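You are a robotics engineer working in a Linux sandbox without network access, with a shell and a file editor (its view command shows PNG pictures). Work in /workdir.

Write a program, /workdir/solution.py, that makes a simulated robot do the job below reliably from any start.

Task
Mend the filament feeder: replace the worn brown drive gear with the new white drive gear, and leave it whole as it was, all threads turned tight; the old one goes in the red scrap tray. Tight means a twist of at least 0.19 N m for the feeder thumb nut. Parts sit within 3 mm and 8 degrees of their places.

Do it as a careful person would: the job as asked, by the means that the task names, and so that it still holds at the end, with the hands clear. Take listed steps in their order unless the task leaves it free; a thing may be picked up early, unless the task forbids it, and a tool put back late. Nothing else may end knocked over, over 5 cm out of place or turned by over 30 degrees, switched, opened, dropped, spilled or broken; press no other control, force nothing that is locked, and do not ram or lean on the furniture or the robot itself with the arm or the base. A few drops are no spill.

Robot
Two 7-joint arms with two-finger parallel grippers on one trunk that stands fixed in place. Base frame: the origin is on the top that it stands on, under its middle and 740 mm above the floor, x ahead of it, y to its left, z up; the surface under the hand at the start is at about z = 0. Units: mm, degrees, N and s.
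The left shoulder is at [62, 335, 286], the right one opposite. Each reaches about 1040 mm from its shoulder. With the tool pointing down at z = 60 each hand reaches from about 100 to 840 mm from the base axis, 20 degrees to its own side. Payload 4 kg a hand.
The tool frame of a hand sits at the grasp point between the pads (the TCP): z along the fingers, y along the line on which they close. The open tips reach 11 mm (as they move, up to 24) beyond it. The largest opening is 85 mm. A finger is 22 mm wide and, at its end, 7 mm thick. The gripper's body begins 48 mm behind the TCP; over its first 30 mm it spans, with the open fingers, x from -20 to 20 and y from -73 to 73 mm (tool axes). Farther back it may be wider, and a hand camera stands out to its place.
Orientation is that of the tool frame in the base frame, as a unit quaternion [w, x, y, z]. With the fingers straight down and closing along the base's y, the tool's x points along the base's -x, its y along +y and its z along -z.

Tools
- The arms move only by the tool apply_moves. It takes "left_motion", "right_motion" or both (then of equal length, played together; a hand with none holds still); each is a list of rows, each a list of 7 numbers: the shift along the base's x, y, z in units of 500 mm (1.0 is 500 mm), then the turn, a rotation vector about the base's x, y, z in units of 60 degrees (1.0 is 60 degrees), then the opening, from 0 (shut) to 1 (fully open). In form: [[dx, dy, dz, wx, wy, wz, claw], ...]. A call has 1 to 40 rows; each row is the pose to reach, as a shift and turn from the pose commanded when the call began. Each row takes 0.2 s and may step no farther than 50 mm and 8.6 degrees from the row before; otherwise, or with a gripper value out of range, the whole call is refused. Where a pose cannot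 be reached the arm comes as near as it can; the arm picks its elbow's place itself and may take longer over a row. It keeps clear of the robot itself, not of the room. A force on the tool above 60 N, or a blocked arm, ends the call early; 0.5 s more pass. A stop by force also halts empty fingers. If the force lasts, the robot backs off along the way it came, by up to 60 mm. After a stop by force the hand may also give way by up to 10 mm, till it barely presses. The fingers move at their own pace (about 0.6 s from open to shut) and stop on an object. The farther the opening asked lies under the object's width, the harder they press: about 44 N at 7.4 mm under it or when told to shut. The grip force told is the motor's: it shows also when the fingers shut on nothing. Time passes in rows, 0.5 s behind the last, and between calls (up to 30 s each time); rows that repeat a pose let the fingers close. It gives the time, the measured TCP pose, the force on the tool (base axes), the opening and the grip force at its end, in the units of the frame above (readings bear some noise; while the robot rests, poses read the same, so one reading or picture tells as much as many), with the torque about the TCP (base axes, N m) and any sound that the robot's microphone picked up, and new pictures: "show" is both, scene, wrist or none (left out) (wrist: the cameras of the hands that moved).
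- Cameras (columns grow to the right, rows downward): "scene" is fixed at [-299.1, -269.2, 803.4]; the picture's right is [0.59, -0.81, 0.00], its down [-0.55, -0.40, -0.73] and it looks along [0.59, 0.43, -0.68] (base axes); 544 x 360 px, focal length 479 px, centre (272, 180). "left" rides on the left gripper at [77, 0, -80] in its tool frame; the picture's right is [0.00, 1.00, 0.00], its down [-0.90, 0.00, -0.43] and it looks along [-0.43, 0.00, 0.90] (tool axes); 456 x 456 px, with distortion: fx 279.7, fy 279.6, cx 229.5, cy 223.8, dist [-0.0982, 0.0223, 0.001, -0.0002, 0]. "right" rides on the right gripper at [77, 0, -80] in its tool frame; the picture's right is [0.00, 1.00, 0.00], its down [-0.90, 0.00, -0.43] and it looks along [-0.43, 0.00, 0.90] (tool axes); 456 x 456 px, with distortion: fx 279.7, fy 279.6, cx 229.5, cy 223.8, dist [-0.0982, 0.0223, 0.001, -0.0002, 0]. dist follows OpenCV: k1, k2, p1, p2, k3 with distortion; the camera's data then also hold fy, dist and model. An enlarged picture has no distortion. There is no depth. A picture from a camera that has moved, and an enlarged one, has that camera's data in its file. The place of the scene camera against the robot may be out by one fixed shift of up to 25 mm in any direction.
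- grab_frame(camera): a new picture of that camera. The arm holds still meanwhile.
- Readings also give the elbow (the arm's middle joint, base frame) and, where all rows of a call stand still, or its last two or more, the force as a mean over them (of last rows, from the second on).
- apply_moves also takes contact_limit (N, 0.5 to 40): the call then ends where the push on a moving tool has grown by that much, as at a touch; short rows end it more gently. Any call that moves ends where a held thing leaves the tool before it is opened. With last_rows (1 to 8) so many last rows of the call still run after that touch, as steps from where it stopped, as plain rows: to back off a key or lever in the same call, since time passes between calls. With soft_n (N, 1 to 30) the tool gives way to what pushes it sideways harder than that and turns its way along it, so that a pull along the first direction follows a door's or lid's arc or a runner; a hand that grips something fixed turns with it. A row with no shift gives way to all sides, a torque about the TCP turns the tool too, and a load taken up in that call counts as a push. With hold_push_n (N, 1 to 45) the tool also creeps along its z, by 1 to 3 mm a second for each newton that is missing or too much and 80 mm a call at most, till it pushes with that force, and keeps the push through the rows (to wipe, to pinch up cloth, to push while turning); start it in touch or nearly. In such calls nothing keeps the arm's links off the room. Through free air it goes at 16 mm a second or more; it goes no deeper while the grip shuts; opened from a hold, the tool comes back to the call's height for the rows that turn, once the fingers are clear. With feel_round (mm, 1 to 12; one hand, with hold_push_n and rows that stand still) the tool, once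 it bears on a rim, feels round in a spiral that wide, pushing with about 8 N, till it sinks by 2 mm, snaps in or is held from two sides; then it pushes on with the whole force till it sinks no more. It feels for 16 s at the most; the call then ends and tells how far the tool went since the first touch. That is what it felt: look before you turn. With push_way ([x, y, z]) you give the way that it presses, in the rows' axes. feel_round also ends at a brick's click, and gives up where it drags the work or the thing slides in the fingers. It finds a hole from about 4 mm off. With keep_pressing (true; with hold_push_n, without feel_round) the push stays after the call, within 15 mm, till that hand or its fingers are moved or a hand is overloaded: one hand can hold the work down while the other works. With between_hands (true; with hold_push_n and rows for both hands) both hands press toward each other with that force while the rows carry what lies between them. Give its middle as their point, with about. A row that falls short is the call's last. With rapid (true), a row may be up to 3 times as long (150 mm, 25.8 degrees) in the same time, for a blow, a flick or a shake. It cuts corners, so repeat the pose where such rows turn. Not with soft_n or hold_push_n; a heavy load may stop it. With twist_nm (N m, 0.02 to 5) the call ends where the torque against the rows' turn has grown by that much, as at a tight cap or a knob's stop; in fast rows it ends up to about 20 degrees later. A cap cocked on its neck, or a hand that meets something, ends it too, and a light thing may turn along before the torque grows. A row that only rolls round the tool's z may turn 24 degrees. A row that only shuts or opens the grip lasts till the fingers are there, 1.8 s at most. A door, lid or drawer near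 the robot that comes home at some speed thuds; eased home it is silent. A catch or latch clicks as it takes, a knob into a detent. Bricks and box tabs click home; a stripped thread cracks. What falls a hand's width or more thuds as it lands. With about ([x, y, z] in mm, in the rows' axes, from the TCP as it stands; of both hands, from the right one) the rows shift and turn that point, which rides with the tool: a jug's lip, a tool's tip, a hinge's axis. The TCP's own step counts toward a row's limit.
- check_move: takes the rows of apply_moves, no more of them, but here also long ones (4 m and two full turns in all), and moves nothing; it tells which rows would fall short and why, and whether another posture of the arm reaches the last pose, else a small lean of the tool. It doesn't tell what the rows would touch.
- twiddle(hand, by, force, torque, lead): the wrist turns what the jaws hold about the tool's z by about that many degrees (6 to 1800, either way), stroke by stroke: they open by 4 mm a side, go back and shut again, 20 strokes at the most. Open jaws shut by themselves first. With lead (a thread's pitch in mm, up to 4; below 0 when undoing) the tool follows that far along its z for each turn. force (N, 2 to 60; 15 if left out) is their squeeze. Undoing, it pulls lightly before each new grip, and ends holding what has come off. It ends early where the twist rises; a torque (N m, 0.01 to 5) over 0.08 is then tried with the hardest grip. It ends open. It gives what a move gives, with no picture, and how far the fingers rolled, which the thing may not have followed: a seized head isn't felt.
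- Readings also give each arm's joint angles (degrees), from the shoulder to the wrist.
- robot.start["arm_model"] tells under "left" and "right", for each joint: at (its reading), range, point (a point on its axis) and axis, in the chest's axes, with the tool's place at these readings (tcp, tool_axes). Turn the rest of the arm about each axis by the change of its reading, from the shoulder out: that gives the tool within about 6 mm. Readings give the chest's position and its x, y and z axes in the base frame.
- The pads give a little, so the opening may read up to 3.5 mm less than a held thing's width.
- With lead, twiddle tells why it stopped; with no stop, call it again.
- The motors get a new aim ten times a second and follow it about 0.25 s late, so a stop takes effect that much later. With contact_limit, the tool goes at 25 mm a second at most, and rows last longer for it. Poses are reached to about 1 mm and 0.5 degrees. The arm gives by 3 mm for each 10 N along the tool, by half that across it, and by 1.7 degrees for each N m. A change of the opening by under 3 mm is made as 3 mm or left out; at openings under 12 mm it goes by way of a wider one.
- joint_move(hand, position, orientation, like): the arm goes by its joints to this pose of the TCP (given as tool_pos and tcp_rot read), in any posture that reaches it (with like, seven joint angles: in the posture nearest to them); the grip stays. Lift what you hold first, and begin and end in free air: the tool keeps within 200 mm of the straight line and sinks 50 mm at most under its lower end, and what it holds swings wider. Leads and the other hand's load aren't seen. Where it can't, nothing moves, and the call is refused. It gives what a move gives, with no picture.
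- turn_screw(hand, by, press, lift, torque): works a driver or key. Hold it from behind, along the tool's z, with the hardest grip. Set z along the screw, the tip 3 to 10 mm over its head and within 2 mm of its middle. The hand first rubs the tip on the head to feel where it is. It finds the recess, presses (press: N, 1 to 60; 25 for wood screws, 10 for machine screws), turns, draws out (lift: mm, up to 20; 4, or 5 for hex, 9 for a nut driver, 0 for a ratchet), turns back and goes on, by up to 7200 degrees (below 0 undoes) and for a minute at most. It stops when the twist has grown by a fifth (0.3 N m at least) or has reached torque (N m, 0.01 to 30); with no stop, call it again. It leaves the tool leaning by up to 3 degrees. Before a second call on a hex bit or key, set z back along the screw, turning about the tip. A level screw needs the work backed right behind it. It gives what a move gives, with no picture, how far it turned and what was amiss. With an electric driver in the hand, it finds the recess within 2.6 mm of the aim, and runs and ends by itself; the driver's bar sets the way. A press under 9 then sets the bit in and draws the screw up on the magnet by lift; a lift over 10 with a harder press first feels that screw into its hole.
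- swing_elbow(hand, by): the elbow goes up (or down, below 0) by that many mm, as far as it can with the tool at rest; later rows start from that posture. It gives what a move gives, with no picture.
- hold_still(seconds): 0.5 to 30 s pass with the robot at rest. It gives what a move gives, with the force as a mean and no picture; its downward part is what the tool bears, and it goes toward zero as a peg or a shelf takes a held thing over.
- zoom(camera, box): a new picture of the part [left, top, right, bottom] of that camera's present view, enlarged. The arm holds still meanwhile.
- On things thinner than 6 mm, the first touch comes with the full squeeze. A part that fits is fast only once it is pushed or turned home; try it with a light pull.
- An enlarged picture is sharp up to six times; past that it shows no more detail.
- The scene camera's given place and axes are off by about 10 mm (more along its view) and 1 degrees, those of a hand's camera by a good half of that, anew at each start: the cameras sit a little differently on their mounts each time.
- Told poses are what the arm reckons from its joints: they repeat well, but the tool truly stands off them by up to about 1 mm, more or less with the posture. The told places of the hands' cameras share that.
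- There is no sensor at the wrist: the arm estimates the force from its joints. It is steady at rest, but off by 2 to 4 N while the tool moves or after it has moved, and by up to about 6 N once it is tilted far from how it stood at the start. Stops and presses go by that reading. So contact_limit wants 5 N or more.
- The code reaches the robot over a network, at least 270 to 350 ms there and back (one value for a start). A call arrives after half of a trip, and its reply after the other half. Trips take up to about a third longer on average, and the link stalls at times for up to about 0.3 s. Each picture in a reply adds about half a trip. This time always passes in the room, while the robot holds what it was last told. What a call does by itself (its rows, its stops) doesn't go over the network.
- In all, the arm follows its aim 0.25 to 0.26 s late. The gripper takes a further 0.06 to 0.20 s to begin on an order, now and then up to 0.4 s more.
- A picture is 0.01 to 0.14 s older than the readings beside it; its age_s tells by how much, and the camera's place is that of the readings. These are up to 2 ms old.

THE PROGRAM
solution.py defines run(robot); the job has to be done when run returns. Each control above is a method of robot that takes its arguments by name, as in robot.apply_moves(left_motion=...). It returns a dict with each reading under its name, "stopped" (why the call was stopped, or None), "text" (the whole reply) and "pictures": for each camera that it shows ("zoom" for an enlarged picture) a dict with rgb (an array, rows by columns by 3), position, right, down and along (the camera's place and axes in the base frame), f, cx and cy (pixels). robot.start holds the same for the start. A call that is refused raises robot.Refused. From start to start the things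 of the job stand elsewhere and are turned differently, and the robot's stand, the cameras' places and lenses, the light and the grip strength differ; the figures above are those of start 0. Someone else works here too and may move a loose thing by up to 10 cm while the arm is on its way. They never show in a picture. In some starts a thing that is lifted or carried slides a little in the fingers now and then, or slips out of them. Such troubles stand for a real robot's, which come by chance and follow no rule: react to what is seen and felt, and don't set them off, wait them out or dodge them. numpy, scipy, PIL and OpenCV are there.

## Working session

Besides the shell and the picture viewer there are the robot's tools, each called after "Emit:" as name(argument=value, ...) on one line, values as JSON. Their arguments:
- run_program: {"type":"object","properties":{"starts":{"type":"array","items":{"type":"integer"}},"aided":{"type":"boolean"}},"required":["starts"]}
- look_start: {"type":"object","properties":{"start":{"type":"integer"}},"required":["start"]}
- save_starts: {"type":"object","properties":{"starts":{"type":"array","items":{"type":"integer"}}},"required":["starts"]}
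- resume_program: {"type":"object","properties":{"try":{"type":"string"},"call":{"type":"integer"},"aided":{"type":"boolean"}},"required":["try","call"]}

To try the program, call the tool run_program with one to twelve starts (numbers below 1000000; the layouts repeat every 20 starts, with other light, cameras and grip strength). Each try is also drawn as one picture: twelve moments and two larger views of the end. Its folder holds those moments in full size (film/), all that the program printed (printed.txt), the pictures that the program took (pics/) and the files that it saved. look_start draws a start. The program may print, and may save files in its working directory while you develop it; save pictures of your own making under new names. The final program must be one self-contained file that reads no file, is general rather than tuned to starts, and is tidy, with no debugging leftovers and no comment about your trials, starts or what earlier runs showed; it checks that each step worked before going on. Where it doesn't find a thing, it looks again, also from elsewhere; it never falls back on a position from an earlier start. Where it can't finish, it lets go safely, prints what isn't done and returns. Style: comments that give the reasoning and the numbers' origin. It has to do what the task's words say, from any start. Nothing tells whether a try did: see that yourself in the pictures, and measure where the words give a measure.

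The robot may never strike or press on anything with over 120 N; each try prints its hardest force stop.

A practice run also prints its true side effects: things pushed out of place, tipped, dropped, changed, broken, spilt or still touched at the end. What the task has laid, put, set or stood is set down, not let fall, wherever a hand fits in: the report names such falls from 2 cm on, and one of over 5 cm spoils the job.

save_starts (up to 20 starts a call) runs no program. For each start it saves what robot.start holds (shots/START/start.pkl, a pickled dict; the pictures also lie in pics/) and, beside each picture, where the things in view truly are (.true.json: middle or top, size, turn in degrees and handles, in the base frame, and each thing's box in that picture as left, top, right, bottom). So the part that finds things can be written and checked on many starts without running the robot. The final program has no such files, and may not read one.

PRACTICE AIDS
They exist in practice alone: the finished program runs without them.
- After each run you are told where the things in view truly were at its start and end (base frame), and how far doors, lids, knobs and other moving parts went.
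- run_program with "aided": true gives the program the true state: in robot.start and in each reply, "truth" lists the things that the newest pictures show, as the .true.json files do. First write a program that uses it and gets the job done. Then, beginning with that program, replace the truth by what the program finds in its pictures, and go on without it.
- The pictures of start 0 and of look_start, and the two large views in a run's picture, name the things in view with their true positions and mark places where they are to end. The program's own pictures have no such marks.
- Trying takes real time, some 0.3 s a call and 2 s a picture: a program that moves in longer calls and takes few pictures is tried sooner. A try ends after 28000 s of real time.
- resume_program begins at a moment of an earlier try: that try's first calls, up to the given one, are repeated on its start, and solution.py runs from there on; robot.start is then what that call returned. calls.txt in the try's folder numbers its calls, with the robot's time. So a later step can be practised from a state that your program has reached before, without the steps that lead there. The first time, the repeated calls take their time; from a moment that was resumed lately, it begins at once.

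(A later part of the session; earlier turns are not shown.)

```bash
cd /workdir; grep -v "= travel" runs/016_start0/log.txt | cut -c1-235 | sed 's/np.float64//g'
```

```text
    0.0 c000 get_ready
    2.6 c002   survey False
    3.8 c004     check: right hand would fall short: row 5, 6, 7 (row 5: joint 6, 7 at its end (1 is at the shoulder); short by 8.0 mm and 50.0 degrees; another posture of the arm reac
   13.0 c014     check: right hand would fall short: row 4 (row 4: joint 6 at its end (1 is at the shoulder); short by 5.0 mm and 4.0 degrees; no clear posture reaches the last pose fr
   57.2 c046   = calibrate True mount [-3.41, -4.84, 3.02, 0.33, -0.16, -0.43] feeder [184.31, 199.53, 0.0] 90.04
   57.2 c046   search white drive gear .
   60.3 c049     = accept True white drive gear m0.60 mid [272.64, 75.94, 16.0] R(h4.2 t0.0) TRUE [([273.0, 76.0, 16.0], 160.0, 0)]
   60.3 c049   search scrap tray .
   63.9 c052     = accept True scrap tray m0.66 mid [299.42, -200.78, 14.0] R(h-89.9 t0.0) TRUE [([300.0, -200.0, 14.0], -90.0, 0)]
   63.9 c052 take_off feed wheel
   63.9 c052   locate feed wheel
   68.7 c055     = accept True feed wheel m0.66 mid [184.29, 219.53, 93.08] R(h93.9 t0.0) TRUE [([185.0, 220.0, 94.0], -90.0, 0)]
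   68.7 c055   pick_up feed wheel
   74.8 c059     = take_hold hold [-0.31, -0.01, 30.11] w 32.0 F 44
   77.0 c060     apply_moves {} [184.1, 220.0, 133.8] w 32.0 F [0.7, -1.4, -0.4] T [0.35, 0.04, -0.04] ['heard: pop']
   77.0 c061     = measure_hold True [0.47, 0.22] hold [0.76, -0.89, 29.81] lean 0.9 w 32.0 mid [183.09, 220.55, 113.5] TRUE [([184.0, 221.0, 113.0], -90.0, 1)]
   77.0 c061   set_down [300.0, 220.0, 0.0] .
   83.5 c066     = measure_hold True [0.55] hold [0.24, -0.8, 29.26] lean 1.1 w 32.0 mid [299.6, 219.84, 30.14] TRUE [([301.0, 220.0, 30.0], -90.0, 1)]
   88.1 c069     apply_moves {'contact_limit': 6.5} [300.8, 219.8, 29.9] w 32.0 F [0.0, -1.8, 2.0] T [0.33, -0.14, 0.0] touch
   89.7 c070 take_off thumb nut by the wheel
   89.7 c070   locate thumb nut by the wheel
   94.5 c075     = accept True thumb nut by the wheel m0.59 mid [184.25, 271.53, 85.48] R(h92.4 t0.0) TRUE [([185.0, 272.0, 86.0], -90.0, 0), ([185.0, 128.0, 86.0], -90.0, 0)]
   94.5 c075   pick_up thumb nut by the wheel
  169.8 c081     twiddle {'hand': 'right', 'by': -1800, 'force': 15, 'lead': -1.0} [184.9, 272.1, 108.6] w 37.2 F [0.5, -1.4, 0.0] T [0.08, 0.04, 0.03] ['fingers rolled: -700.0']
  171.2 c083     = accept True thumb nut by the wheel m0.64 mid [184.25, 271.53, 87.93] R(h107.6 t0.0) TRUE [([185.0, 272.0, 88.0], -111.0, 0), ([185.0, 128.0, 86.0], -90.0, 0)]
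  241.9 c085     twiddle {'hand': 'right', 'by': -1800, 'force': 15, 'lead': -1.0} [184.5, 272.1, 112.0] w 37.2 F [0.2, -1.7, 0.5] T [0.15, -0.03, 0.1] ['fingers rolled: -720.0']
  243.3 c087     = accept True thumb nut by the wheel m0.64 mid [184.25, 271.53, 89.7] R(h107.3 t0.0) TRUE [([185.0, 272.0, 90.0], -111.0, 0), ([185.0, 128.0, 86.0], -90.0, 0)]
  313.4 c089     twiddle {'hand': 'right', 'by': -1800, 'force': 15, 'lead': -1.0} [185.0, 272.1, 112.7] w 37.2 F [1.0, -1.9, -0.1] T [0.28, 0.17, 0.05] ['fingers rolled: -720.0']
  314.8 c091     = accept True thumb nut by the wheel m0.66 mid [184.25, 271.53, 91.72] R(h107.5 t0.0) TRUE [([185.0, 272.0, 92.0], -111.0, 0), ([185.0, 128.0, 86.0], -90.0, 0)]
  335.3 c093     twiddle {'hand': 'right', 'by': -1800, 'force': 15, 'lead': -1.0} [185.4, 272.0, 117.4] w 24.8 F [1.4, -2.0, -1.4] T [0.21, 0.19, 0.14] ['fingers rolled: -180.0', 'stopped: it has come off its thread and is still held'
  335.3 c093     = take_hold hold [0.09, -0.02, 28.0] w 24.8 F 44
  336.2 c095     = measure_hold True [0.57] hold [0.11, -0.87, 27.56] lean -0.3 w 24.8 mid [184.62, 271.53, 100.34] TRUE [([186.0, 271.0, 100.0], 69.0, 0), ([185.0, 128.0, 86.0], -90.0, 0)]
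  336.2 c095   set_down [280.0, -20.0, 0.0] .
  343.0 c100     = measure_hold True [0.64] hold [-0.08, -0.87, 27.69] lean 0.2 w 24.8 mid [279.98, -19.44, 26.71] TRUE [([281.0, -20.0, 26.0], 59.0, 0), ([185.0, 128.0, 86.0], -90.0, 0)]
  347.5 c103     apply_moves {'contact_limit': 6.5} [280.8, -19.8, 28.2] w 24.8 F [0.7, -0.5, 1.7] T [0.01, 0.09, 0.09] touch
  349.1 c104 take_off thumb nut by the gear
  349.1 c104   locate thumb nut by the gear
  352.6 c108     = accept True thumb nut by the gear m0.67 mid [184.36, 127.53, 85.86] R(h92.3 t0.0) TRUE [([281.0, -20.0, 7.0], 59.0, 0), ([185.0, 128.0, 86.0], -90.0, 0)]
  352.6 c108   pick_up thumb nut by the gear
  431.6 c112     twiddle {'hand': 'right', 'by': -1800, 'force': 15, 'lead': -1.0} [185.3, 128.1, 110.1] w 37.6 F [0.8, -2.3, -0.2] T [0.21, 0.09, -0.04] ['fingers rolled: -910.0']
  433.0 c114     = accept True thumb nut by the gear m0.67 mid [184.36, 127.53, 88.42] R(h101.7 t0.0) TRUE [([281.0, -20.0, 7.0], 59.0, 0), ([185.0, 128.0, 88.0], 99.0, 0)]
  502.6 c116     twiddle {'hand': 'right', 'by': -1800, 'force': 15, 'lead': -1.0} [184.9, 127.7, 112.4] w 37.6 F [0.1, -3.1, 1.4] T [0.4, 0.09, 0.05] ['fingers rolled: -720.0']
  504.0 c118     = accept True thumb nut by the gear m0.67 mid [184.36, 127.53, 90.43] R(h100.5 t0.0) TRUE [([281.0, -20.0, 7.0], 59.0, 0), ([185.0, 128.0, 90.0], 98.0, 0)]
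  555.8 c120     twiddle {'hand': 'right', 'by': -1800, 'force': 15, 'lead': -1.0} [184.8, 128.3, 119.4] w 24.8 F [0.6, -1.9, -1.2] T [0.32, 0.08, 0.06] ['fingers rolled: -540.0', 'stopped: it has come off its thread and is still held'
  555.8 c120     = take_hold hold [0.04, 0.12, 28.0] w 24.8 F 44
  555.8 c121     = measure_hold True [0.7] hold [0.9, 0.84, 28.23] lean -0.2 w 24.8 mid [184.62, 127.37, 98.16] TRUE [([281.0, -20.0, 7.0], 59.0, 0), ([185.0, 128.0, 97.0], -82.0, 0)]
  555.8 c121   set_down [240.0, -70.0, 0.0] .
  555.8 c122     check: right hand would fall short: row 6, 7, 8 (row 6: joint 6, 7 at its end (1 is at the shoulder); short by 16.0 mm and 128.0 degrees; another posture of the arm re
  555.8 c123     check: right hand would fall short: row 6, 7, 8 (row 6: joint 6, 7 at its end (1 is at the shoulder); short by 13.0 mm and 98.0 degrees; another posture of the arm rea
  565.6 c129     = measure_hold False [0.13, 0.17] hold [0.9, 0.84, 28.23] lean -0.2 w 24.8 mid [240.31, -69.73, 27.47] TRUE [([281.0, -20.0, 7.0], 59.0, 0), ([240.0, -71.0, 27.0], 118.0, 1)]
  570.8 c132     apply_moves {'contact_limit': 6.5} [239.9, -71.1, 28.6] w 24.8 F [1.1, -3.0, 1.0] T [0.42, 0.24, 0.08] touch
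  572.2 c133 take_off gear cover
  572.2 c133   locate gear cover
  576.0 c137     = accept True gear cover m0.70 mid [184.31, 199.53, 79.9] R(h90.1 t0.0) TRUE [([185.0, 200.0, 80.0], -90.0, 0)]
  576.0 c137   pick_up gear cover
  581.6 c141     = take_hold hold [0.32, -0.03, 24.5] w 40.0 F 43
  584.0 c143     = measure_hold True [0.76] hold [0.99, -0.79, 24.38] lean -0.2 w 40.0 mid [183.46, 200.25, 110.64] TRUE [([184.0, 200.0, 110.0], -90.0, 1)]
  584.0 c143   set_down [420.0, -100.0, 0.0] .
  592.7 c148     = measure_hold True [0.77] hold [0.45, -0.64, 24.34] lean -0.4 w 40.0 mid [420.27, -99.94, 26.06] TRUE [([421.0, -100.0, 26.0], -90.0, 1)]
  597.4 c151     apply_moves {'contact_limit': 6.5} [420.9, -100.1, 24.6] w 40.0 F [0.1, -1.8, 0.4] T [0.29, 0.03, 0.17] touch
  598.8 c152 take_off thrust bearing
  598.8 c152   locate thrust bearing
  606.5 c158     = accept True thrust bearing m0.70 mid [184.32, 179.53, 69.69] R(h90.0 t0.0) TRUE [([185.0, 180.0, 70.0], -90.0, 0)]
  606.5 c158   pick_up thrust bearing
  611.7 c162     = take_hold hold [0.87, -0.02, 26.31] w 21.6 F 44
  614.2 c164     = measure_hold True [0.66] hold [2.99, -0.77, 23.71] lean 0.3 w 21.6 mid [181.52, 180.84, 89.09] TRUE [([184.0, 180.0, 86.0], -90.0, 0)]
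  614.2 c164   set_down [310.0, 280.0, 0.0] .
  620.3 c169     = measure_hold True [0.62] hold [4.03, -1.48, 25.21] lean -0.2 w 21.6 mid [308.98, 279.69, 22.71] TRUE [([311.0, 280.0, 21.0], -59.0, 0)]
  624.9 c172     apply_moves {'contact_limit': 6.5} [314.1, 281.6, 26.6] w 21.6 F [0.5, -2.4, -0.1] T [0.33, 0.08, 0.02] touch
  626.3 c173 scrap
  626.3 c173   locate brown drive gear
  631.2 c177     = accept True brown drive gear m0.44 mid [184.32, 179.53, 50.17] R(h90.5 t0.0) TRUE [([185.0, 180.0, 50.0], -90.0, 0)]
  631.2 c177   pick_up brown drive gear
  637.5 c181     = take_hold hold [0.03, -0.02, 47.83] w 18.9 F 44
  641.0 c183     = measure_hold True [0.37] hold [-0.18, -0.8, 48.88] lean -0.4 w 18.9 mid [183.4, 179.18, 99.32] TRUE [([184.0, 180.0, 100.0], -89.0, 0)]
  641.0 c183   locate scrap tray
  646.9 c187     = accept True scrap tray m0.65 mid [299.43, -200.64, 14.0] R(h-90.0 t0.0) TRUE [([300.0, -200.0, 14.0], -90.0, 0)]
  646.9 c187   set_down [299.43, -200.64, 4.0] .
  650.5 c191     = measure_hold True [0.41] hold [-0.59, -0.5, 48.17] lean -0.6 w 18.9 mid [299.69, -200.48, 40.83] TRUE [([300.0, -200.0, 41.0], -89.0, 0)]
  655.0 c194     apply_moves {'contact_limit': 6.5} [299.1, -199.5, 52.3] w 18.9 F [-0.7, -0.9, 1.1] T [0.06, 0.0, 0.18] touch
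  656.4 c195   locate brown drive gear
  658.6 c198     = accept True brown drive gear m0.63 mid [299.22, -200.25, 20.0] R(h90.4 t0.0) TRUE [([300.0, -200.0, 20.0], -89.0, 0)]
  658.6 c198 put_on white drive gear
  658.6 c198   locate white drive gear
  662.1 c201     = accept True white drive gear m0.60 mid [272.67, 75.95, 16.0] R(h4.2 t0.0) TRUE [([273.0, 76.0, 16.0], 160.0, 0)]
  662.1 c201   pick_up white drive gear
  668.6 c205     = take_hold hold [-0.05, 0.02, 48.1] w 18.9 F 44
  670.0 c207     = measure_hold True [0.37] hold [1.74, -0.53, 47.2] lean 0.3 w 18.9 mid [272.1, 77.13, 27.19] TRUE [([273.0, 76.0, 26.0], 160.0, 0)]
  670.0 c207   slide_on white drive gear
  675.1 c212     = measure_hold True [0.35] hold [1.86, -0.77, 46.9] lean 0.3 w 18.9 mid [184.88, 179.01, 106.3] TRUE [([186.0, 178.0, 105.0], 160.0, 0)]
  682.6 c216     apply_moves {'contact_limit': 6.5} [184.9, 179.1, 92.4] w 18.9 F [-0.9, 2.3, -0.7] T [0.05, 0.06, 0.07] touch
  684.6 c217     apply_moves {'contact_limit': 6.5} [184.9, 179.0, 83.9] w 18.9 F [1.1, 3.0, -0.8] T [0.15, 0.12, 0.18] touch
  689.5 c221     apply_moves {'contact_limit': 6.5} [185.1, 179.0, 82.1] w 18.9 F [-0.1, -0.9, 0.6] T [0.17, -0.01, 0.1] touch
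  689.5 c221   = slide_on foot [184.39, 181.14, 35.21]
  693.0 c225   = accept True white drive gear m0.47 mid [184.32, 179.53, 50.0] R(h7.6 t0.0) TRUE [([185.0, 179.0, 50.0], 164.0, 0)]
  693.0 c225 put_on thrust bearing
  693.0 c225   locate thrust bearing
  695.6 c228     = accept True thrust bearing m0.83 mid [312.71, 281.21, 3.5] R(h111.1 t0.0) TRUE [([314.0, 281.0, 4.0], -60.0, 0)]
  695.6 c228   pick_up thrust bearing
  704.1 c233     = take_hold hold [0.7, 0.01, 26.0] w 21.6 F 44
  705.5 c235     = measure_hold True [0.48, 0.64] hold [0.43, -0.48, 25.58] lean -0.9 w 21.6 mid [312.71, 279.81, 13.82] TRUE [([314.0, 280.0, 13.0], -60.0, 0)]
  705.5 c235   slide_on thrust bearing
  711.3 c239     = measure_hold True [0.64] hold [2.08, -0.12, 22.9] lean 0.1 w 21.6 mid [184.89, 180.59, 96.09] TRUE [([186.0, 178.0, 93.0], -150.0, 0)]
  716.7 c243     apply_moves {'contact_limit': 6.5} [184.7, 178.0, 104.5] w 21.6 F [0.2, 1.0, 1.6] T [0.17, 0.17, 0.06] touch
  718.2 c244     apply_moves {'contact_limit': 6.5} [184.7, 178.1, 104.3] w 21.6 F [0.5, 1.0, 0.2] T [0.37, 0.2, 0.02] touch
  723.0 c248     apply_moves {'contact_limit': 6.5} [184.9, 179.7, 102.8] w 21.6 F [0.4, -0.4, 0.0] T [0.39, 0.34, 0.13] touch
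  724.5 c249     apply_moves {'contact_limit': 6.5} [184.9, 179.4, 102.8] w 21.6 F [0.7, -0.2, 0.4] T [0.42, 0.41, 0.11] touch
  729.3 c253     apply_moves {'contact_limit': 6.5} [184.8, 179.8, 102.4] w 21.6 F [0.8, -0.8, -0.2] T [0.21, 0.15, 0.12] touch
  730.9 c254     apply_moves {'contact_limit': 6.5} [185.3, 179.6, 101.6] w 21.6 F [1.5, -0.4, -0.7] T [0.2, 0.25, 0.1] touch
  735.6 c258     apply_moves {'contact_limit': 6.5} [184.4, 179.6, 102.8] w 21.6 F [0.7, -2.5, -0.4] T [0.28, -0.07, 0.2] touch
  737.1 c259     apply_moves {'contact_limit': 6.5} [184.6, 179.7, 102.9] w 21.6 F [1.8, -0.7, -0.4] T [0.32, -0.09, 0.2] touch
  741.9 c263     apply_moves {'contact_limit': 6.5} [183.3, 177.2, 104.5] w 21.6 F [0.1, -2.4, -1.1] T [0.35, 0.01, 0.08] touch
  743.2 c264     apply_moves {'contact_limit': 6.5} [183.2, 177.5, 104.5] w 21.6 F [0.4, -1.9, -1.1] T [0.33, 0.09, 0.06] touch
  745.7 c266     apply_moves {'contact_limit': 6.5} [184.0, 176.7, 104.4] w 21.6 F [-0.9, -1.4, -0.8] T [0.22, -0.06, 0.12] touch
  747.1 c267     apply_moves {'contact_limit': 6.5} [184.2, 176.5, 104.4] w 21.6 F [-0.9, -1.7, -0.6] T [0.24, -0.08, 0.08] touch
  751.8 c271     apply_moves {'contact_limit': 6.5} [185.3, 176.5, 104.2] w 21.6 F [1.0, -1.9, 0.6] T [0.14, 0.31, 0.1] touch
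  753.1 c272     apply_moves {'contact_limit': 6.5} [185.0, 177.2, 104.4] w 21.6 F [0.9, -1.6, -0.1] T [0.14, 0.34, 0.11] touch
  755.6 c274     apply_moves {'contact_limit': 6.5} [186.6, 177.9, 104.3] w 21.6 F [0.5, -2.0, -0.1] T [0.15, 0.21, 0.04] touch
  756.9 c275     apply_moves {'contact_limit': 6.5} [186.6, 177.8, 104.3] w 21.6 F [0.3, -2.6, -0.2] T [0.2, 0.19, 0.05] touch
  761.6 c279     apply_moves {'contact_limit': 6.5} [184.9, 179.5, 102.6] w 21.6 F [1.4, -1.5, 0.0] T [0.09, 0.35, 0.05] touch
  763.0 c280     apply_moves {'contact_limit': 6.5} [185.2, 179.9, 101.6] w 21.6 F [1.3, -0.4, -1.7] T [0.14, 0.34, 0.08] touch
  767.7 c284     apply_moves {'contact_limit': 6.5} [184.7, 179.9, 100.9] w 21.6 F [2.0, 0.3, 0.2] T [0.18, 0.12, 0.11] touch
  767.7 c284   = slide_on foot [184.67, 182.07, 78.01]
  774.5 c290   = accept True thrust bearing m0.73 mid [184.32, 179.53, 78.27] R(h12.5 t0.0) TRUE [([185.0, 180.0, 78.0], -149.0, 4)]
  774.5 c290   press thrust bearing 25
  782.1 c294     apply_moves {'hold_push_n': 25} [184.3, 180.1, 97.0] w 11.6 F [-2.0, -10.6, 25.3] T [-0.07, -0.09, 0.16] touch
  786.7 c299   = accept True thrust bearing m0.65 mid [184.32, 179.53, 69.89] R(h12.5 t0.0) TRUE [([185.0, 180.0, 70.0], -149.0, 0)]
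  788.5 c302   = accept True thrust bearing m0.65 mid [184.32, 179.53, 69.27] R(h12.5 t0.0) TRUE [([185.0, 180.0, 70.0], -149.0, 0)]
  788.5 c302 put_on gear cover
  788.5 c302   locate gear cover
  792.1 c305     = accept True gear cover m0.77 mid [420.54, -99.32, 6.0] R(h90.2 t0.0) TRUE [([421.0, -99.0, 6.0], -90.0, 0)]
  792.1 c305   pick_up gear cover
  798.6 c309     = take_hold hold [-0.02, -0.02, 24.3] w 40.0 F 43
  800.0 c311     = measure_hold True [0.77] hold [0.15, -0.64, 24.64] lean -0.0 w 40.0 mid [420.16, -98.62, 16.46] TRUE [([421.0, -98.0, 16.0], -90.0, 0)]
  800.0 c311   slide_on gear cover
  808.7 c316     = measure_hold True [0.75] hold [-0.38, -0.66, 24.06] lean 0.1 w 40.0 mid [183.4, 198.94, 115.84] TRUE [([184.0, 199.0, 116.0], -90.0, 0)]
  815.9 c320     apply_moves {'contact_limit': 6.5} [184.6, 200.0, 98.3] w 40.0 F [0.7, -1.8, 0.5] T [0.25, -0.04, 0.09] touch
  815.9 c320   = slide_on foot [183.98, 199.65, 74.24]
  819.0 c324   = accept True gear cover m0.71 mid [184.31, 199.53, 78.6] R(h90.1 t0.0) TRUE [([185.0, 200.0, 80.0], -90.0, 0)]
  819.0 c324 put_on thumb nut by the gear
  819.0 c324   locate thumb nut by the gear
  822.9 c327     = accept True thumb nut by the gear m0.44 mid [238.97, -71.22, 7.0] R(h-59.1 t0.0) TRUE [([281.0, -20.0, 7.0], 59.0, 0), ([240.0, -71.0, 7.0], 118.0, 0)]
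  822.9 c327   pick_up thumb nut by the gear
  831.1 c332     TROUBLE the fingers did not get the thumb nut by the gear
  831.1 c332 free_hand
  832.5 c333 put_on thumb nut by the gear
  832.5 c333   locate thumb nut by the gear
  834.3 c336     = accept False thumb nut by the gear m0.01 mid [232.33, -81.44, 7.0] R(h-44.8 t0.0) TRUE [([281.0, -20.0, 7.0], 59.0, 0), ([145.0, -60.0, 7.0], 117.0, 0)]
  842.3 c342     search thumb nut by the gear .
  847.4 c345       = accept False thumb nut by the gear m0.44 mid [279.91, -20.16, 7.0] R(h-46.6 t0.0) TRUE [([281.0, -20.0, 7.0], 59.0, 0), ([145.0, -60.0, 7.0], 117.0, 0)]
  850.6 c348       = accept True thumb nut by the gear m0.44 mid [144.11, -59.98, 7.0] R(h-60.3 t0.0) TRUE [([281.0, -20.0, 7.0], 59.0, 0), ([145.0, -60.0, 7.0], 117.0, 0)]
  850.6 c348   pick_up thumb nut by the gear
  858.1 c353     = take_hold hold [-0.24, -0.0, 28.4] w 24.8 F 44
  859.5 c355     = measure_hold True [0.58] hold [0.24, -0.92, 27.96] lean -0.5 w 24.8 mid [143.25, -59.22, 17.74] TRUE [([281.0, -20.0, 7.0], 59.0, 0), ([144.0, -60.0, 17.0], 117.0, 0)]
  859.5 c355   slide_on thumb nut by the gear
  865.5 c360     = measure_hold True [0.6] hold [0.19, -0.72, 27.6] lean -0.5 w 24.8 mid [184.51, 126.97, 105.99] TRUE [([281.0, -20.0, 7.0], 59.0, 0), ([185.0, 127.0, 105.0], 117.0, 0)]
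  870.9 c364     apply_moves {'contact_limit': 6.5} [184.9, 128.0, 113.1] w 24.8 F [0.1, -1.7, 0.3] T [0.11, 0.02, 0.09] touch
  870.9 c364   = slide_on foot [184.18, 128.26, 85.5]
  933.5 c365   twiddle {'hand': 'right', 'by': (1800.0), 'force': 15, 'lead': 1.0, 'torque': 0.3} [185.1, 127.8, 110.4] w 36.4 F [0.2, -1.4, -1.0] T [0.2, 0.16, 0.05] ['fingers rolled: 920.0']
  934.9 c367   = accept True thumb nut by the gear m0.62 mid [184.36, 127.53, 89.28] R(h-61.2 t0.0) TRUE [([281.0, -20.0, 7.0], 59.0, 0), ([185.0, 128.0, 89.0], -82.0, 0)]
 1008.2 c369   twiddle {'hand': 'right', 'by': (1432.6150683846506), 'force': 15, 'lead': 1.0, 'torque': 0.3} [185.0, 127.8, 108.8] w 36.4 F [0.9, -0.8, -0.6] T [0.01, 0.23, 0.1] ['fingers rolled: 900.0']
 1009.9 c371   = accept True thumb nut by the gear m0.61 mid [184.36, 127.53, 86.76] R(h-59.0 t0.0) TRUE [([281.0, -20.0, 7.0], 59.0, 0), ([185.0, 128.0, 87.0], 101.0, 0)]
 1061.6 c374   twiddle {'hand': 'right', 'by': (524.7420568314972), 'force': 15, 'lead': 1.0, 'torque': 0.3} [185.1, 128.1, 107.3] w 37.2 F [0.3, -1.2, -0.9] T [0.09, 0.02, 0.12] ['fingers rolled: 332.0', 'stopped: the twist 
 1063.0 c376   = accept True thumb nut by the gear m0.69 mid [184.36, 127.53, 86.09] R(h-46.4 t0.0) TRUE [([281.0, -20.0, 7.0], 59.0, 0), ([185.0, 128.0, 86.0], 113.0, 0)]
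 1080.8 c378   twiddle {'hand': 'right', 'by': 90, 'force': 15, 'lead': 1.0, 'torque': 0.45} [184.9, 127.9, 107.3] w 36.4 F [1.8, -1.9, -0.8] T [0.14, 0.29, 0.05] ['fingers rolled: 90.0']
 1089.1 c383   = accept True thumb nut by the gear m0.66 mid [184.36, 127.53, 85.38] R(h-37.0 t0.0) TRUE [([281.0, -20.0, 7.0], 59.0, 0), ([185.0, 128.0, 86.0], 105.0, 0)]
 1089.1 c383 put_on thumb nut by the wheel
 1089.1 c383   locate thumb nut by the wheel
 1091.9 c386     = accept True thumb nut by the wheel m0.44 mid [280.05, -20.17, 7.0] R(h97.4 t0.0) TRUE [([281.0, -20.0, 7.0], 59.0, 0), ([185.0, 128.0, 86.0], 105.0, 0)]
 1091.9 c386   pick_up thumb nut by the wheel
 1098.4 c390     = take_hold hold [0.05, -0.05, 28.2] w 24.8 F 44
 1099.8 c392     = measure_hold True [0.64] hold [0.65, -1.05, 27.51] lean 0.2 w 24.8 mid [279.7, -19.3, 18.08] TRUE [([281.0, -20.0, 17.0], 59.0, 0), ([185.0, 128.0, 86.0], 105.0, 0)]
 1099.8 c392   slide_on thumb nut by the wheel
 1106.3 c397     = measure_hold True [0.62] hold [0.38, -0.76, 27.22] lean 0.2 w 24.8 mid [185.18, 271.4, 105.18] TRUE [([186.0, 271.0, 104.0], 59.0, 0), ([185.0, 128.0, 86.0], 105.0, 0)]
 1111.8 c401     apply_moves {'contact_limit': 6.5} [184.9, 271.1, 113.0] w 24.8 F [-0.6, -1.8, 0.8] T [0.11, 0.0, 0.14] touch
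 1111.8 c401   = slide_on foot [184.22, 271.79, 85.79]
 1174.5 c402   twiddle {'hand': 'right', 'by': (1800.0), 'force': 15, 'lead': 1.0, 'torque': 0.3} [184.6, 271.7, 110.8] w 37.2 F [1.9, -2.5, -1.2] T [0.4, 0.32, 0.05] ['fingers rolled: 910.0']
 1175.8 c404   = accept True thumb nut by the wheel m0.68 mid [184.25, 271.53, 89.34] R(h104.5 t0.0) TRUE [([185.0, 272.0, 89.0], -132.0, 0), ([185.0, 128.0, 86.0], 105.0, 0)]
 1248.3 c406   twiddle {'hand': 'right', 'by': (1454.09395841156), 'force': 15, 'lead': 1.0, 'torque': 0.3} [184.8, 271.3, 108.3] w 37.2 F [0.8, -3.0, -1.6] T [0.5, 0.19, 0.03] ['fingers rolled: 900.0']
 1249.7 c408   = accept True thumb nut by the wheel m0.68 mid [184.25, 271.53, 86.86] R(h105.3 t0.0) TRUE [([185.0, 272.0, 87.0], 49.0, 0), ([185.0, 128.0, 86.0], 105.0, 0)]
 1291.1 c410   twiddle {'hand': 'right', 'by': (560.8959326165741), 'force': 15, 'lead': 1.0, 'torque': 0.3} [184.6, 272.1, 107.4] w 36.7 F [0.1, -1.9, -1.5] T [0.18, 0.09, 0.11] ['fingers rolled: 322.0', 'stopped: the twist 
 1292.5 c412   = accept True thumb nut by the wheel m0.64 mid [184.25, 271.53, 86.02] R(h105.9 t0.0) TRUE [([185.0, 272.0, 86.0], 50.0, 0), ([185.0, 128.0, 86.0], 105.0, 0)]
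 1328.3 c416   twiddle {'hand': 'right', 'by': 90, 'force': 15, 'lead': 1.0, 'torque': 0.45} [184.9, 272.0, 106.7] w 37.2 F [0.9, -1.5, -0.5] T [0.14, 0.14, 0.06] ['fingers rolled: 90.0']
 1338.6 c422   = accept True thumb nut by the wheel m0.61 mid [184.25, 271.53, 85.82] R(h110.0 t0.0) TRUE [([185.0, 272.0, 86.0], 36.0, 0), ([185.0, 128.0, 86.0], 105.0, 0)]
 1338.6 c422 put_on feed wheel
 1338.6 c422   locate feed wheel
 1341.9 c425     = accept True feed wheel m0.51 mid [300.27, 220.09, 9.5] R(h93.6 t0.0) TRUE [([301.0, 220.0, 10.0], -90.0, 0)]
 1341.9 c425   pick_up feed wheel
 1349.2 c430     = take_hold hold [0.51, 0.05, 29.6] w 32.0 F 44
 1350.7 c432     = measure_hold True [0.56] hold [0.48, -0.68, 29.91] lean -0.1 w 32.0 mid [299.34, 220.43, 19.89] TRUE [([300.0, 221.0, 20.0], -90.0, 0)]
 1350.7 c432   slide_on feed wheel
 1354.9 c436     = measure_hold True [0.49, 0.49] hold [0.7, -1.03, 29.43] lean -0.3 w 32.0 mid [184.02, 219.05, 119.57] TRUE [([185.0, 219.0, 119.0], -90.0, 0)]
 1361.7 c440     apply_moves {'contact_limit': 6.5} [185.3, 219.1, 115.1] w 32.0 F [0.4, -1.7, 0.8] T [0.24, 0.2, 0.16] touch
 1361.7 c440   = slide_on foot [184.31, 219.84, 85.67]
 1364.8 c444   = accept True feed wheel m0.66 mid [184.29, 219.53, 94.03] R(h93.6 t0.0) TRUE [([185.0, 220.0, 95.0], -90.0, 0)]
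 1364.8 c444   press feed wheel 25
 1372.2 c448     apply_moves {'hold_push_n': 25} [184.0, 219.8, 127.4] w 10.4 F [0.1, -10.2, 24.2] T [-0.1, 0.5, 0.17] ['heard: snap']
 1377.6 c454   = accept True feed wheel m0.67 mid [184.29, 219.53, 93.24] R(h92.0 t0.0) TRUE [([185.0, 220.0, 94.0], -92.0, 0)]
 1380.5 c458   = accept True feed wheel m0.67 mid [184.29, 219.53, 93.13] R(h92.0 t0.0) TRUE [([185.0, 220.0, 94.0], -92.0, 0)]
 1383.1 c459 end
```

```bash
cd /workdir; tail -22 runs/016_start8/log.txt | cut -c1-235; echo; tail -42 runs/016_start12/log.txt | cut -c1-235
```

```text
  641.8 c185 free_hand
  643.2 c186 take_off thrust bearing
  643.2 c186   locate thrust bearing
  645.2 c188     = travel ([234.44, 80.65, 165.0] 90.03 0.00)
  645.2 c189     = accept True thrust bearing m0.75 mid [234.44, 80.65, 71.69] R(h89.9 t0.0) TRUE [([235.0, 80.0, 71.0], -97.0, 1)]
  645.2 c189   pick_up thrust bearing
  648.0 c191     = travel ([234.44, 80.65, 93.69] 90.03 0)
  651.2 c193     = take_hold hold [0.82, -0.01, 25.41] w 21.6 F 39
  654.9 c196     apply_moves {} [233.4, 81.0, 119.1] w 0.0 F [0.8, -0.8, 2.5] T [0.11, 0.1, 0.05] ['stopped in row 1 (right hand): the held thing left the tool; the commanded pose is now the measured one']
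  654.9 c196     TROUBLE stopped in row 1 (right hand): the held thing left the tool; the commanded pose is now the measured one
  654.9 c196 free_hand
  656.4 c197 take_off thrust bearing
  656.4 c197   locate thrust bearing
  658.4 c199     = travel ([234.44, 80.65, 165.0] 90.03 0.00)
  658.4 c200     = accept True thrust bearing m0.74 mid [234.44, 80.65, 72.76] R(h90.4 t0.0) TRUE [([235.0, 80.0, 71.0], -99.0, 5)]
  658.4 c200   pick_up thrust bearing
  661.1 c202     = travel ([234.44, 80.65, 94.76] 90.03 0)
  664.4 c204     = take_hold hold [0.02, -0.01, 25.64] w 21.6 F 40
  666.8 c206     apply_moves {} [234.4, 80.5, 109.6] w 0.0 F [-0.1, -2.0, 1.5] T [0.3, -0.02, 0.07] ['stopped in row 1 (right hand): the held thing left the tool; the commanded pose is now the measured one']
  666.8 c206     TROUBLE stopped in row 1 (right hand): the held thing left the tool; the commanded pose is now the measured one
  666.8 c206 free_hand
  670.0 c208 end

  718.8 c249 put_on thrust bearing
  718.8 c249   locate thrust bearing
  721.5 c251     = travel ([300.13, 163.96, 117.3] 89.97 0.00)
  721.5 c252     = accept True thrust bearing m0.82 mid [299.52, 238.35, 3.5] R(h95.4 t0.0) TRUE [([300.0, 238.0, 4.0], -91.0, 0)]
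  721.5 c252   pick_up thrust bearing
  724.4 c254     = travel ([299.52, 238.35, 25.5] 89.97 0)
  727.7 c256     = take_hold hold [-0.15, -0.01, 26.4] w 22.0 F 38
  729.2 c258     = measure_hold True [0.71] hold [0.96, 0.35, 24.25] lean -0.3 w 22.0 mid [299.53, 239.39, 15.25] TRUE [([299.0, 238.0, 13.0], -91.0, 1)]
  729.2 c258   slide_on thrust bearing
  734.9 c262     = travel ([184.93, 129.75, 101.25] 89.97 0.00)
  734.9 c263     = measure_hold True [0.55] hold [2.06, -0.12, 22.89] lean -0.1 w 22.0 mid [185.18, 132.56, 94.79] TRUE [([185.0, 130.0, 91.0], -91.0, 0)]
  740.4 c267     apply_moves {'contact_limit': 6.5} [185.1, 129.8, 103.5] w 22.0 F [-0.7, 3.0, -0.5] T [0.34, 0.13, 0.03] touch
  741.9 c268     apply_moves {'contact_limit': 6.5} [185.1, 129.7, 103.5] w 22.0 F [0.3, -0.7, 0.2] T [0.29, 0.25, 0.07] touch
  746.5 c272     apply_moves {'contact_limit': 6.5} [186.8, 129.1, 105.2] w 22.0 F [-0.7, -2.2, 1.7] T [0.32, -0.08, -0.05] touch
  748.0 c273     apply_moves {'contact_limit': 6.5} [186.7, 129.1, 105.1] w 22.0 F [-0.6, -2.8, 0.7] T [0.39, -0.03, -0.06] touch
  750.7 c275     apply_moves {'contact_limit': 6.5} [185.1, 129.7, 103.5] w 22.0 F [1.6, -1.7, 0.6] T [0.32, 0.34, 0.08] touch
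  752.2 c276     apply_moves {'contact_limit': 6.5} [185.4, 129.8, 103.4] w 22.0 F [0.2, -1.4, 0.1] T [0.3, 0.16, 0.1] touch
  757.0 c280     apply_moves {'contact_limit': 6.5} [185.0, 129.7, 103.3] w 22.0 F [0.7, -1.5, -0.8] T [0.35, 0.01, -0.01] touch
  758.4 c281     apply_moves {'contact_limit': 6.5} [185.2, 129.9, 102.7] w 22.0 F [0.3, -0.5, -2.1] T [0.37, -0.04, -0.06] touch
  763.1 c285     apply_moves {'contact_limit': 6.5} [185.0, 129.6, 103.3] w 22.0 F [-1.7, -1.1, 0.7] T [0.19, -0.17, 0.06] touch
  764.6 c286     apply_moves {'contact_limit': 6.5} [185.0, 129.6, 103.3] w 22.0 F [-2.2, -0.8, 0.2] T [0.18, -0.25, 0.04] touch
  769.3 c290     apply_moves {'contact_limit': 6.5} [184.2, 127.9, 104.6] w 22.0 F [-1.6, -1.7, 1.8] T [0.32, -0.13, 0.0] touch
  770.6 c291     apply_moves {'contact_limit': 6.5} [184.5, 127.6, 104.6] w 22.0 F [-0.4, -1.9, 1.2] T [0.41, 0.04, -0.02] touch
  775.4 c295     apply_moves {'contact_limit': 6.5} [186.5, 127.4, 104.8] w 22.0 F [-0.6, -1.4, 0.2] T [0.26, 0.17, -0.01] touch
  776.7 c296     apply_moves {'contact_limit': 6.5} [186.1, 127.4, 104.9] w 22.0 F [0.3, -1.3, 1.0] T [0.25, 0.25, -0.03] touch
  781.4 c300     apply_moves {'contact_limit': 6.5} [187.9, 128.2, 104.9] w 22.0 F [-0.6, 0.0, 0.5] T [0.02, 0.09, -0.09] touch
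  782.9 c301     apply_moves {'contact_limit': 6.5} [187.9, 128.1, 104.8] w 22.0 F [-0.5, -1.0, 0.2] T [0.15, 0.17, -0.11] touch
  787.5 c305     apply_moves {'contact_limit': 6.5} [187.1, 130.0, 105.0] w 22.0 F [0.5, -0.9, 0.5] T [0.29, 0.21, -0.04] touch
  789.0 c306     apply_moves {'contact_limit': 6.5} [185.1, 130.0, 102.7] w 22.0 F [1.1, 0.9, 1.7] T [0.2, 0.2, -0.06] touch
  793.9 c310     apply_moves {'contact_limit': 6.5} [185.0, 130.1, 102.5] w 22.0 F [-1.1, -1.7, -2.0] T [0.29, -0.01, 0.02] touch
  795.3 c311     apply_moves {'contact_limit': 6.5} [185.0, 130.1, 102.5] w 22.0 F [-1.0, -2.0, -1.5] T [0.28, -0.02, 0.01] touch
  800.2 c315     apply_moves {'contact_limit': 6.5} [184.8, 130.1, 102.3] w 22.0 F [-0.1, 1.5, -1.1] T [0.16, -0.08, -0.01] touch
  801.8 c316     apply_moves {'contact_limit': 6.5} [184.8, 130.1, 102.3] w 22.0 F [0.5, -1.1, 0.6] T [0.43, -0.08, 0.02] touch
  806.8 c320     apply_moves {'contact_limit': 6.5} [184.8, 129.1, 102.8] w 22.0 F [0.8, -1.5, 0.2] T [0.39, 0.16, -0.13] touch
  808.4 c321     apply_moves {'contact_limit': 6.5} [184.5, 129.0, 102.8] w 22.0 F [1.4, -1.2, 0.2] T [0.35, 0.23, -0.12] touch
  813.0 c325     apply_moves {'contact_limit': 6.5} [186.7, 126.6, 104.6] w 22.0 F [-0.8, -2.4, 0.7] T [0.39, -0.01, 0.0] touch
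  814.5 c326     apply_moves {'contact_limit': 6.5} [186.6, 126.6, 104.6] w 22.0 F [-0.6, -2.4, 1.2] T [0.4, 0.05, -0.02] touch
  814.5 c326     TROUBLE the thrust bearing does not go on
  814.5 c326 free_hand
  816.3 c327   set_down [300.0, 240.0, 0.0] .
  816.3 c327     TROUBLE the hand has no room there or does not reach
  818.2 c328 end
```

```bash
cd /workdir; ls; wc -l src/*.py dev/*; cat dev/build.sh; cat dev/wrap.py
```

```text
__pycache__
dev
pics
runs
shots
solution.py
src
start0
     8 src/a_head.py
    98 src/b_geometry.py
   128 src/c_view.py
   144 src/d_parts.py
   111 src/e_bench.py
   192 src/f_arm.py
   314 src/g_workplace.py
   353 src/h_job.py
    60 dev/base.py
     6 dev/build.sh
    28 dev/c1.py
     6 dev/c2.py
    23 dev/e1.py
    21 dev/e10.py
    24 dev/e11.py
    57 dev/e12.py
    19 dev/e13.py
    31 dev/e2.py
    29 dev/e3.py
    32 dev/e4.py
    21 dev/e5.py
    26 dev/e6.py
    20 dev/e7.py
    23 dev/e8.py
    16 dev/e9.py
    26 dev/lib.py
    31 dev/m1.py
     4 dev/m2.py
    26 dev/m3.py
    17 dev/m4.py
    18 dev/m5.py
    14 dev/mont.py
     1 dev/mount0.npy
    16 dev/t1.py
    10 dev/t2.py
    16 dev/t3.py
     9 dev/t4.py
    66 dev/wrap.py
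  2044 total
#!/bin/bash
# build.sh            -> final file;  build.sh dbg [extra.py] -> with logging
cd /workdir
cat src/*.py > solution.py
if [ "$1" = dbg ]; then cat $2 dev/wrap.py >> solution.py; fi
python3 -m py_compile solution.py && wc -l solution.py


# ---- development logging only (never part of the final file) ----
import pickle as _pk, traceback as _tb, functools as _ft
_log = open('log.txt', 'w'); _S = {'depth': 0, 'truth': {}, 'robot': None, 'clock': 0, 'n': 0, 'pics': []}
def L(*a):
    _log.write('%7.1f c%03d ' % (_S['clock'], _S['n']) + '  ' * _S['depth'] + ' '.join(str(x) for x in a) + '\n'); _log.flush()
def _f(x):
    if isinstance(x, Thing): return x.name
    if isinstance(x, np.ndarray): return str(np.round(x, 2).tolist()) if x.size <= 6 else 'R(h%.1f t%.1f)' % (heading(x[:, 0]), tilt(x)) if x.shape == (3, 3) else '..'
    if isinstance(x, (float, np.floating)): return '%.2f' % x
    if isinstance(x, tuple): return '(' + ' '.join(_f(y) for y in x) + ')'
    if isinstance(x, (int, str, bool, np.bool_, type(None))): return str(x)
    return '.'
class _Spy:
    def __init__(s, r): s._r = r; s.start = r.start; s.Refused = r.Refused
    def __getattr__(s, name):
        def call(**kw):
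            r = getattr(s._r, name)(**kw); _S['n'] += 1
            _S['clock'] = r.get('clock', _S['clock'])
            if 'truth' in r and r.get('pictures'): _S['truth'] = r['truth']
            if r.get('pictures'): _S['pics'].append((_S['n'], {k: {a: b for a, b in p.items()} for k, p in r['pictures'].items()}, r.get('truth')))
            extra = [l for l in r['text'].split('\n') if l.startswith(('heard', 'stopped', 'fingers rolled'))]
            if name == 'check_move' and 'every row' not in r['text']: L('check:', r['text'][:160].replace('\n', ' '))
            if name == 'twiddle' or extra or 'hold_push_n' in kw:
                L(name, {k: v for k, v in kw.items() if 'motion' not in k}, r.get('right_tool_pos'), 'w', r.get('right_gripper_width'), 'F', r.get('right_ft_force'), 'T', r.get('right_wrist_torque'), [e[:110] for e in extra if 'as much as was asked' not in e] or 'touch')
            return r
        return call
_KEY = {'feed wheel': 'wheel', 'gear cover': 'cover', 'thrust bearing': 'bearing', 'brown drive gear': 'brown', 'white drive gear': 'white', 'scrap tray': 'scrap'}
def _true(thing):
    k = _KEY.get(thing.name, 'nut')
    return ' TRUE ' + str([(t['centre'], t['yaw'], t.get('tilt')) for t in _S['truth'] if k in t['name'] and 'centre' in t]) if _S['truth'] else ''
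def _trace(cls, name, after=None, quiet=False):
    f = getattr(cls, name)
    @_ft.wraps(f)
    def g(self, *a, **k):
        if not quiet: L(name, *[_f(x) for x in a]); _S['depth'] += 1
        try: r = f(self, *a, **k)
        except Trouble as t:
            if not getattr(t, 'said', 0): L('TROUBLE', t); t.said = 1
            raise
        finally:
            if not quiet: _S['depth'] -= 1
        if after: L('=', name, after(self, r, *a))
        return r
    setattr(cls, name, g)
_fit = fit_pose
def fit_pose(shape, views, *a, **k):
    r = _fit(shape, views, *a, **k); _S['match'] = r[0]; _S.setdefault('matches', []).append(round(r[0], 2)); return r
def _ms():
    m = _S.get('matches'); _S['matches'] = []; return str(m)
for _n in ('take_off', 'put_on', 'scrap', 'get_ready', 'free_hand', 'locate', 'search', 'pick_up', 'press', 'survey', 'set_down'): _trace(Job, _n)
_trace(Job, 'calibrate', lambda s, r: '%s mount %s feeder %s %.2f' % (r, _f(s.camera.mount), _f(s.feeder_place), s.feeder_heading), True)
_trace(Job, 'accept', lambda s, r, t, v, m, p, R: '%s %s m%.2f mid %s %s' % (r, t.name, m, _f(p + R @ t.shape.middle), _f(R)) + _true(t) + _ms()[:0], True)
_trace(Job, 'measure_hold', lambda s, r: '%s %s hold %s lean %.1f w %.1f mid %s' % (r, _ms(), _f(s.hold_position), s.hold_lean, s.arm.width, _f(s.held_pose()[0] + s.held_pose()[1] @ s.held.shape.middle)) + _true(s.held), True)
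_trace(Job, 'take_hold', lambda s, r, p: 'hold %s w %.1f F %.0f' % (_f(s.hold_position), s.arm.width, s.arm.read('grasp_force')), True)
_trace(Job, 'slide_on', lambda s, r, p: 'foot %s' % _f(s.held_pose()[0]))
_trace(Job, 'travel', lambda s, r, *a: _f(r), True)
_run = run
def run(robot):
    try:
        _run(_Spy(robot))
    except Exception:
        L(_tb.format_exc()); print(_tb.format_exc()[-600:])
    L('end')
    _pk.dump(_S['pics'], open('pics.pkl', 'wb'))
```

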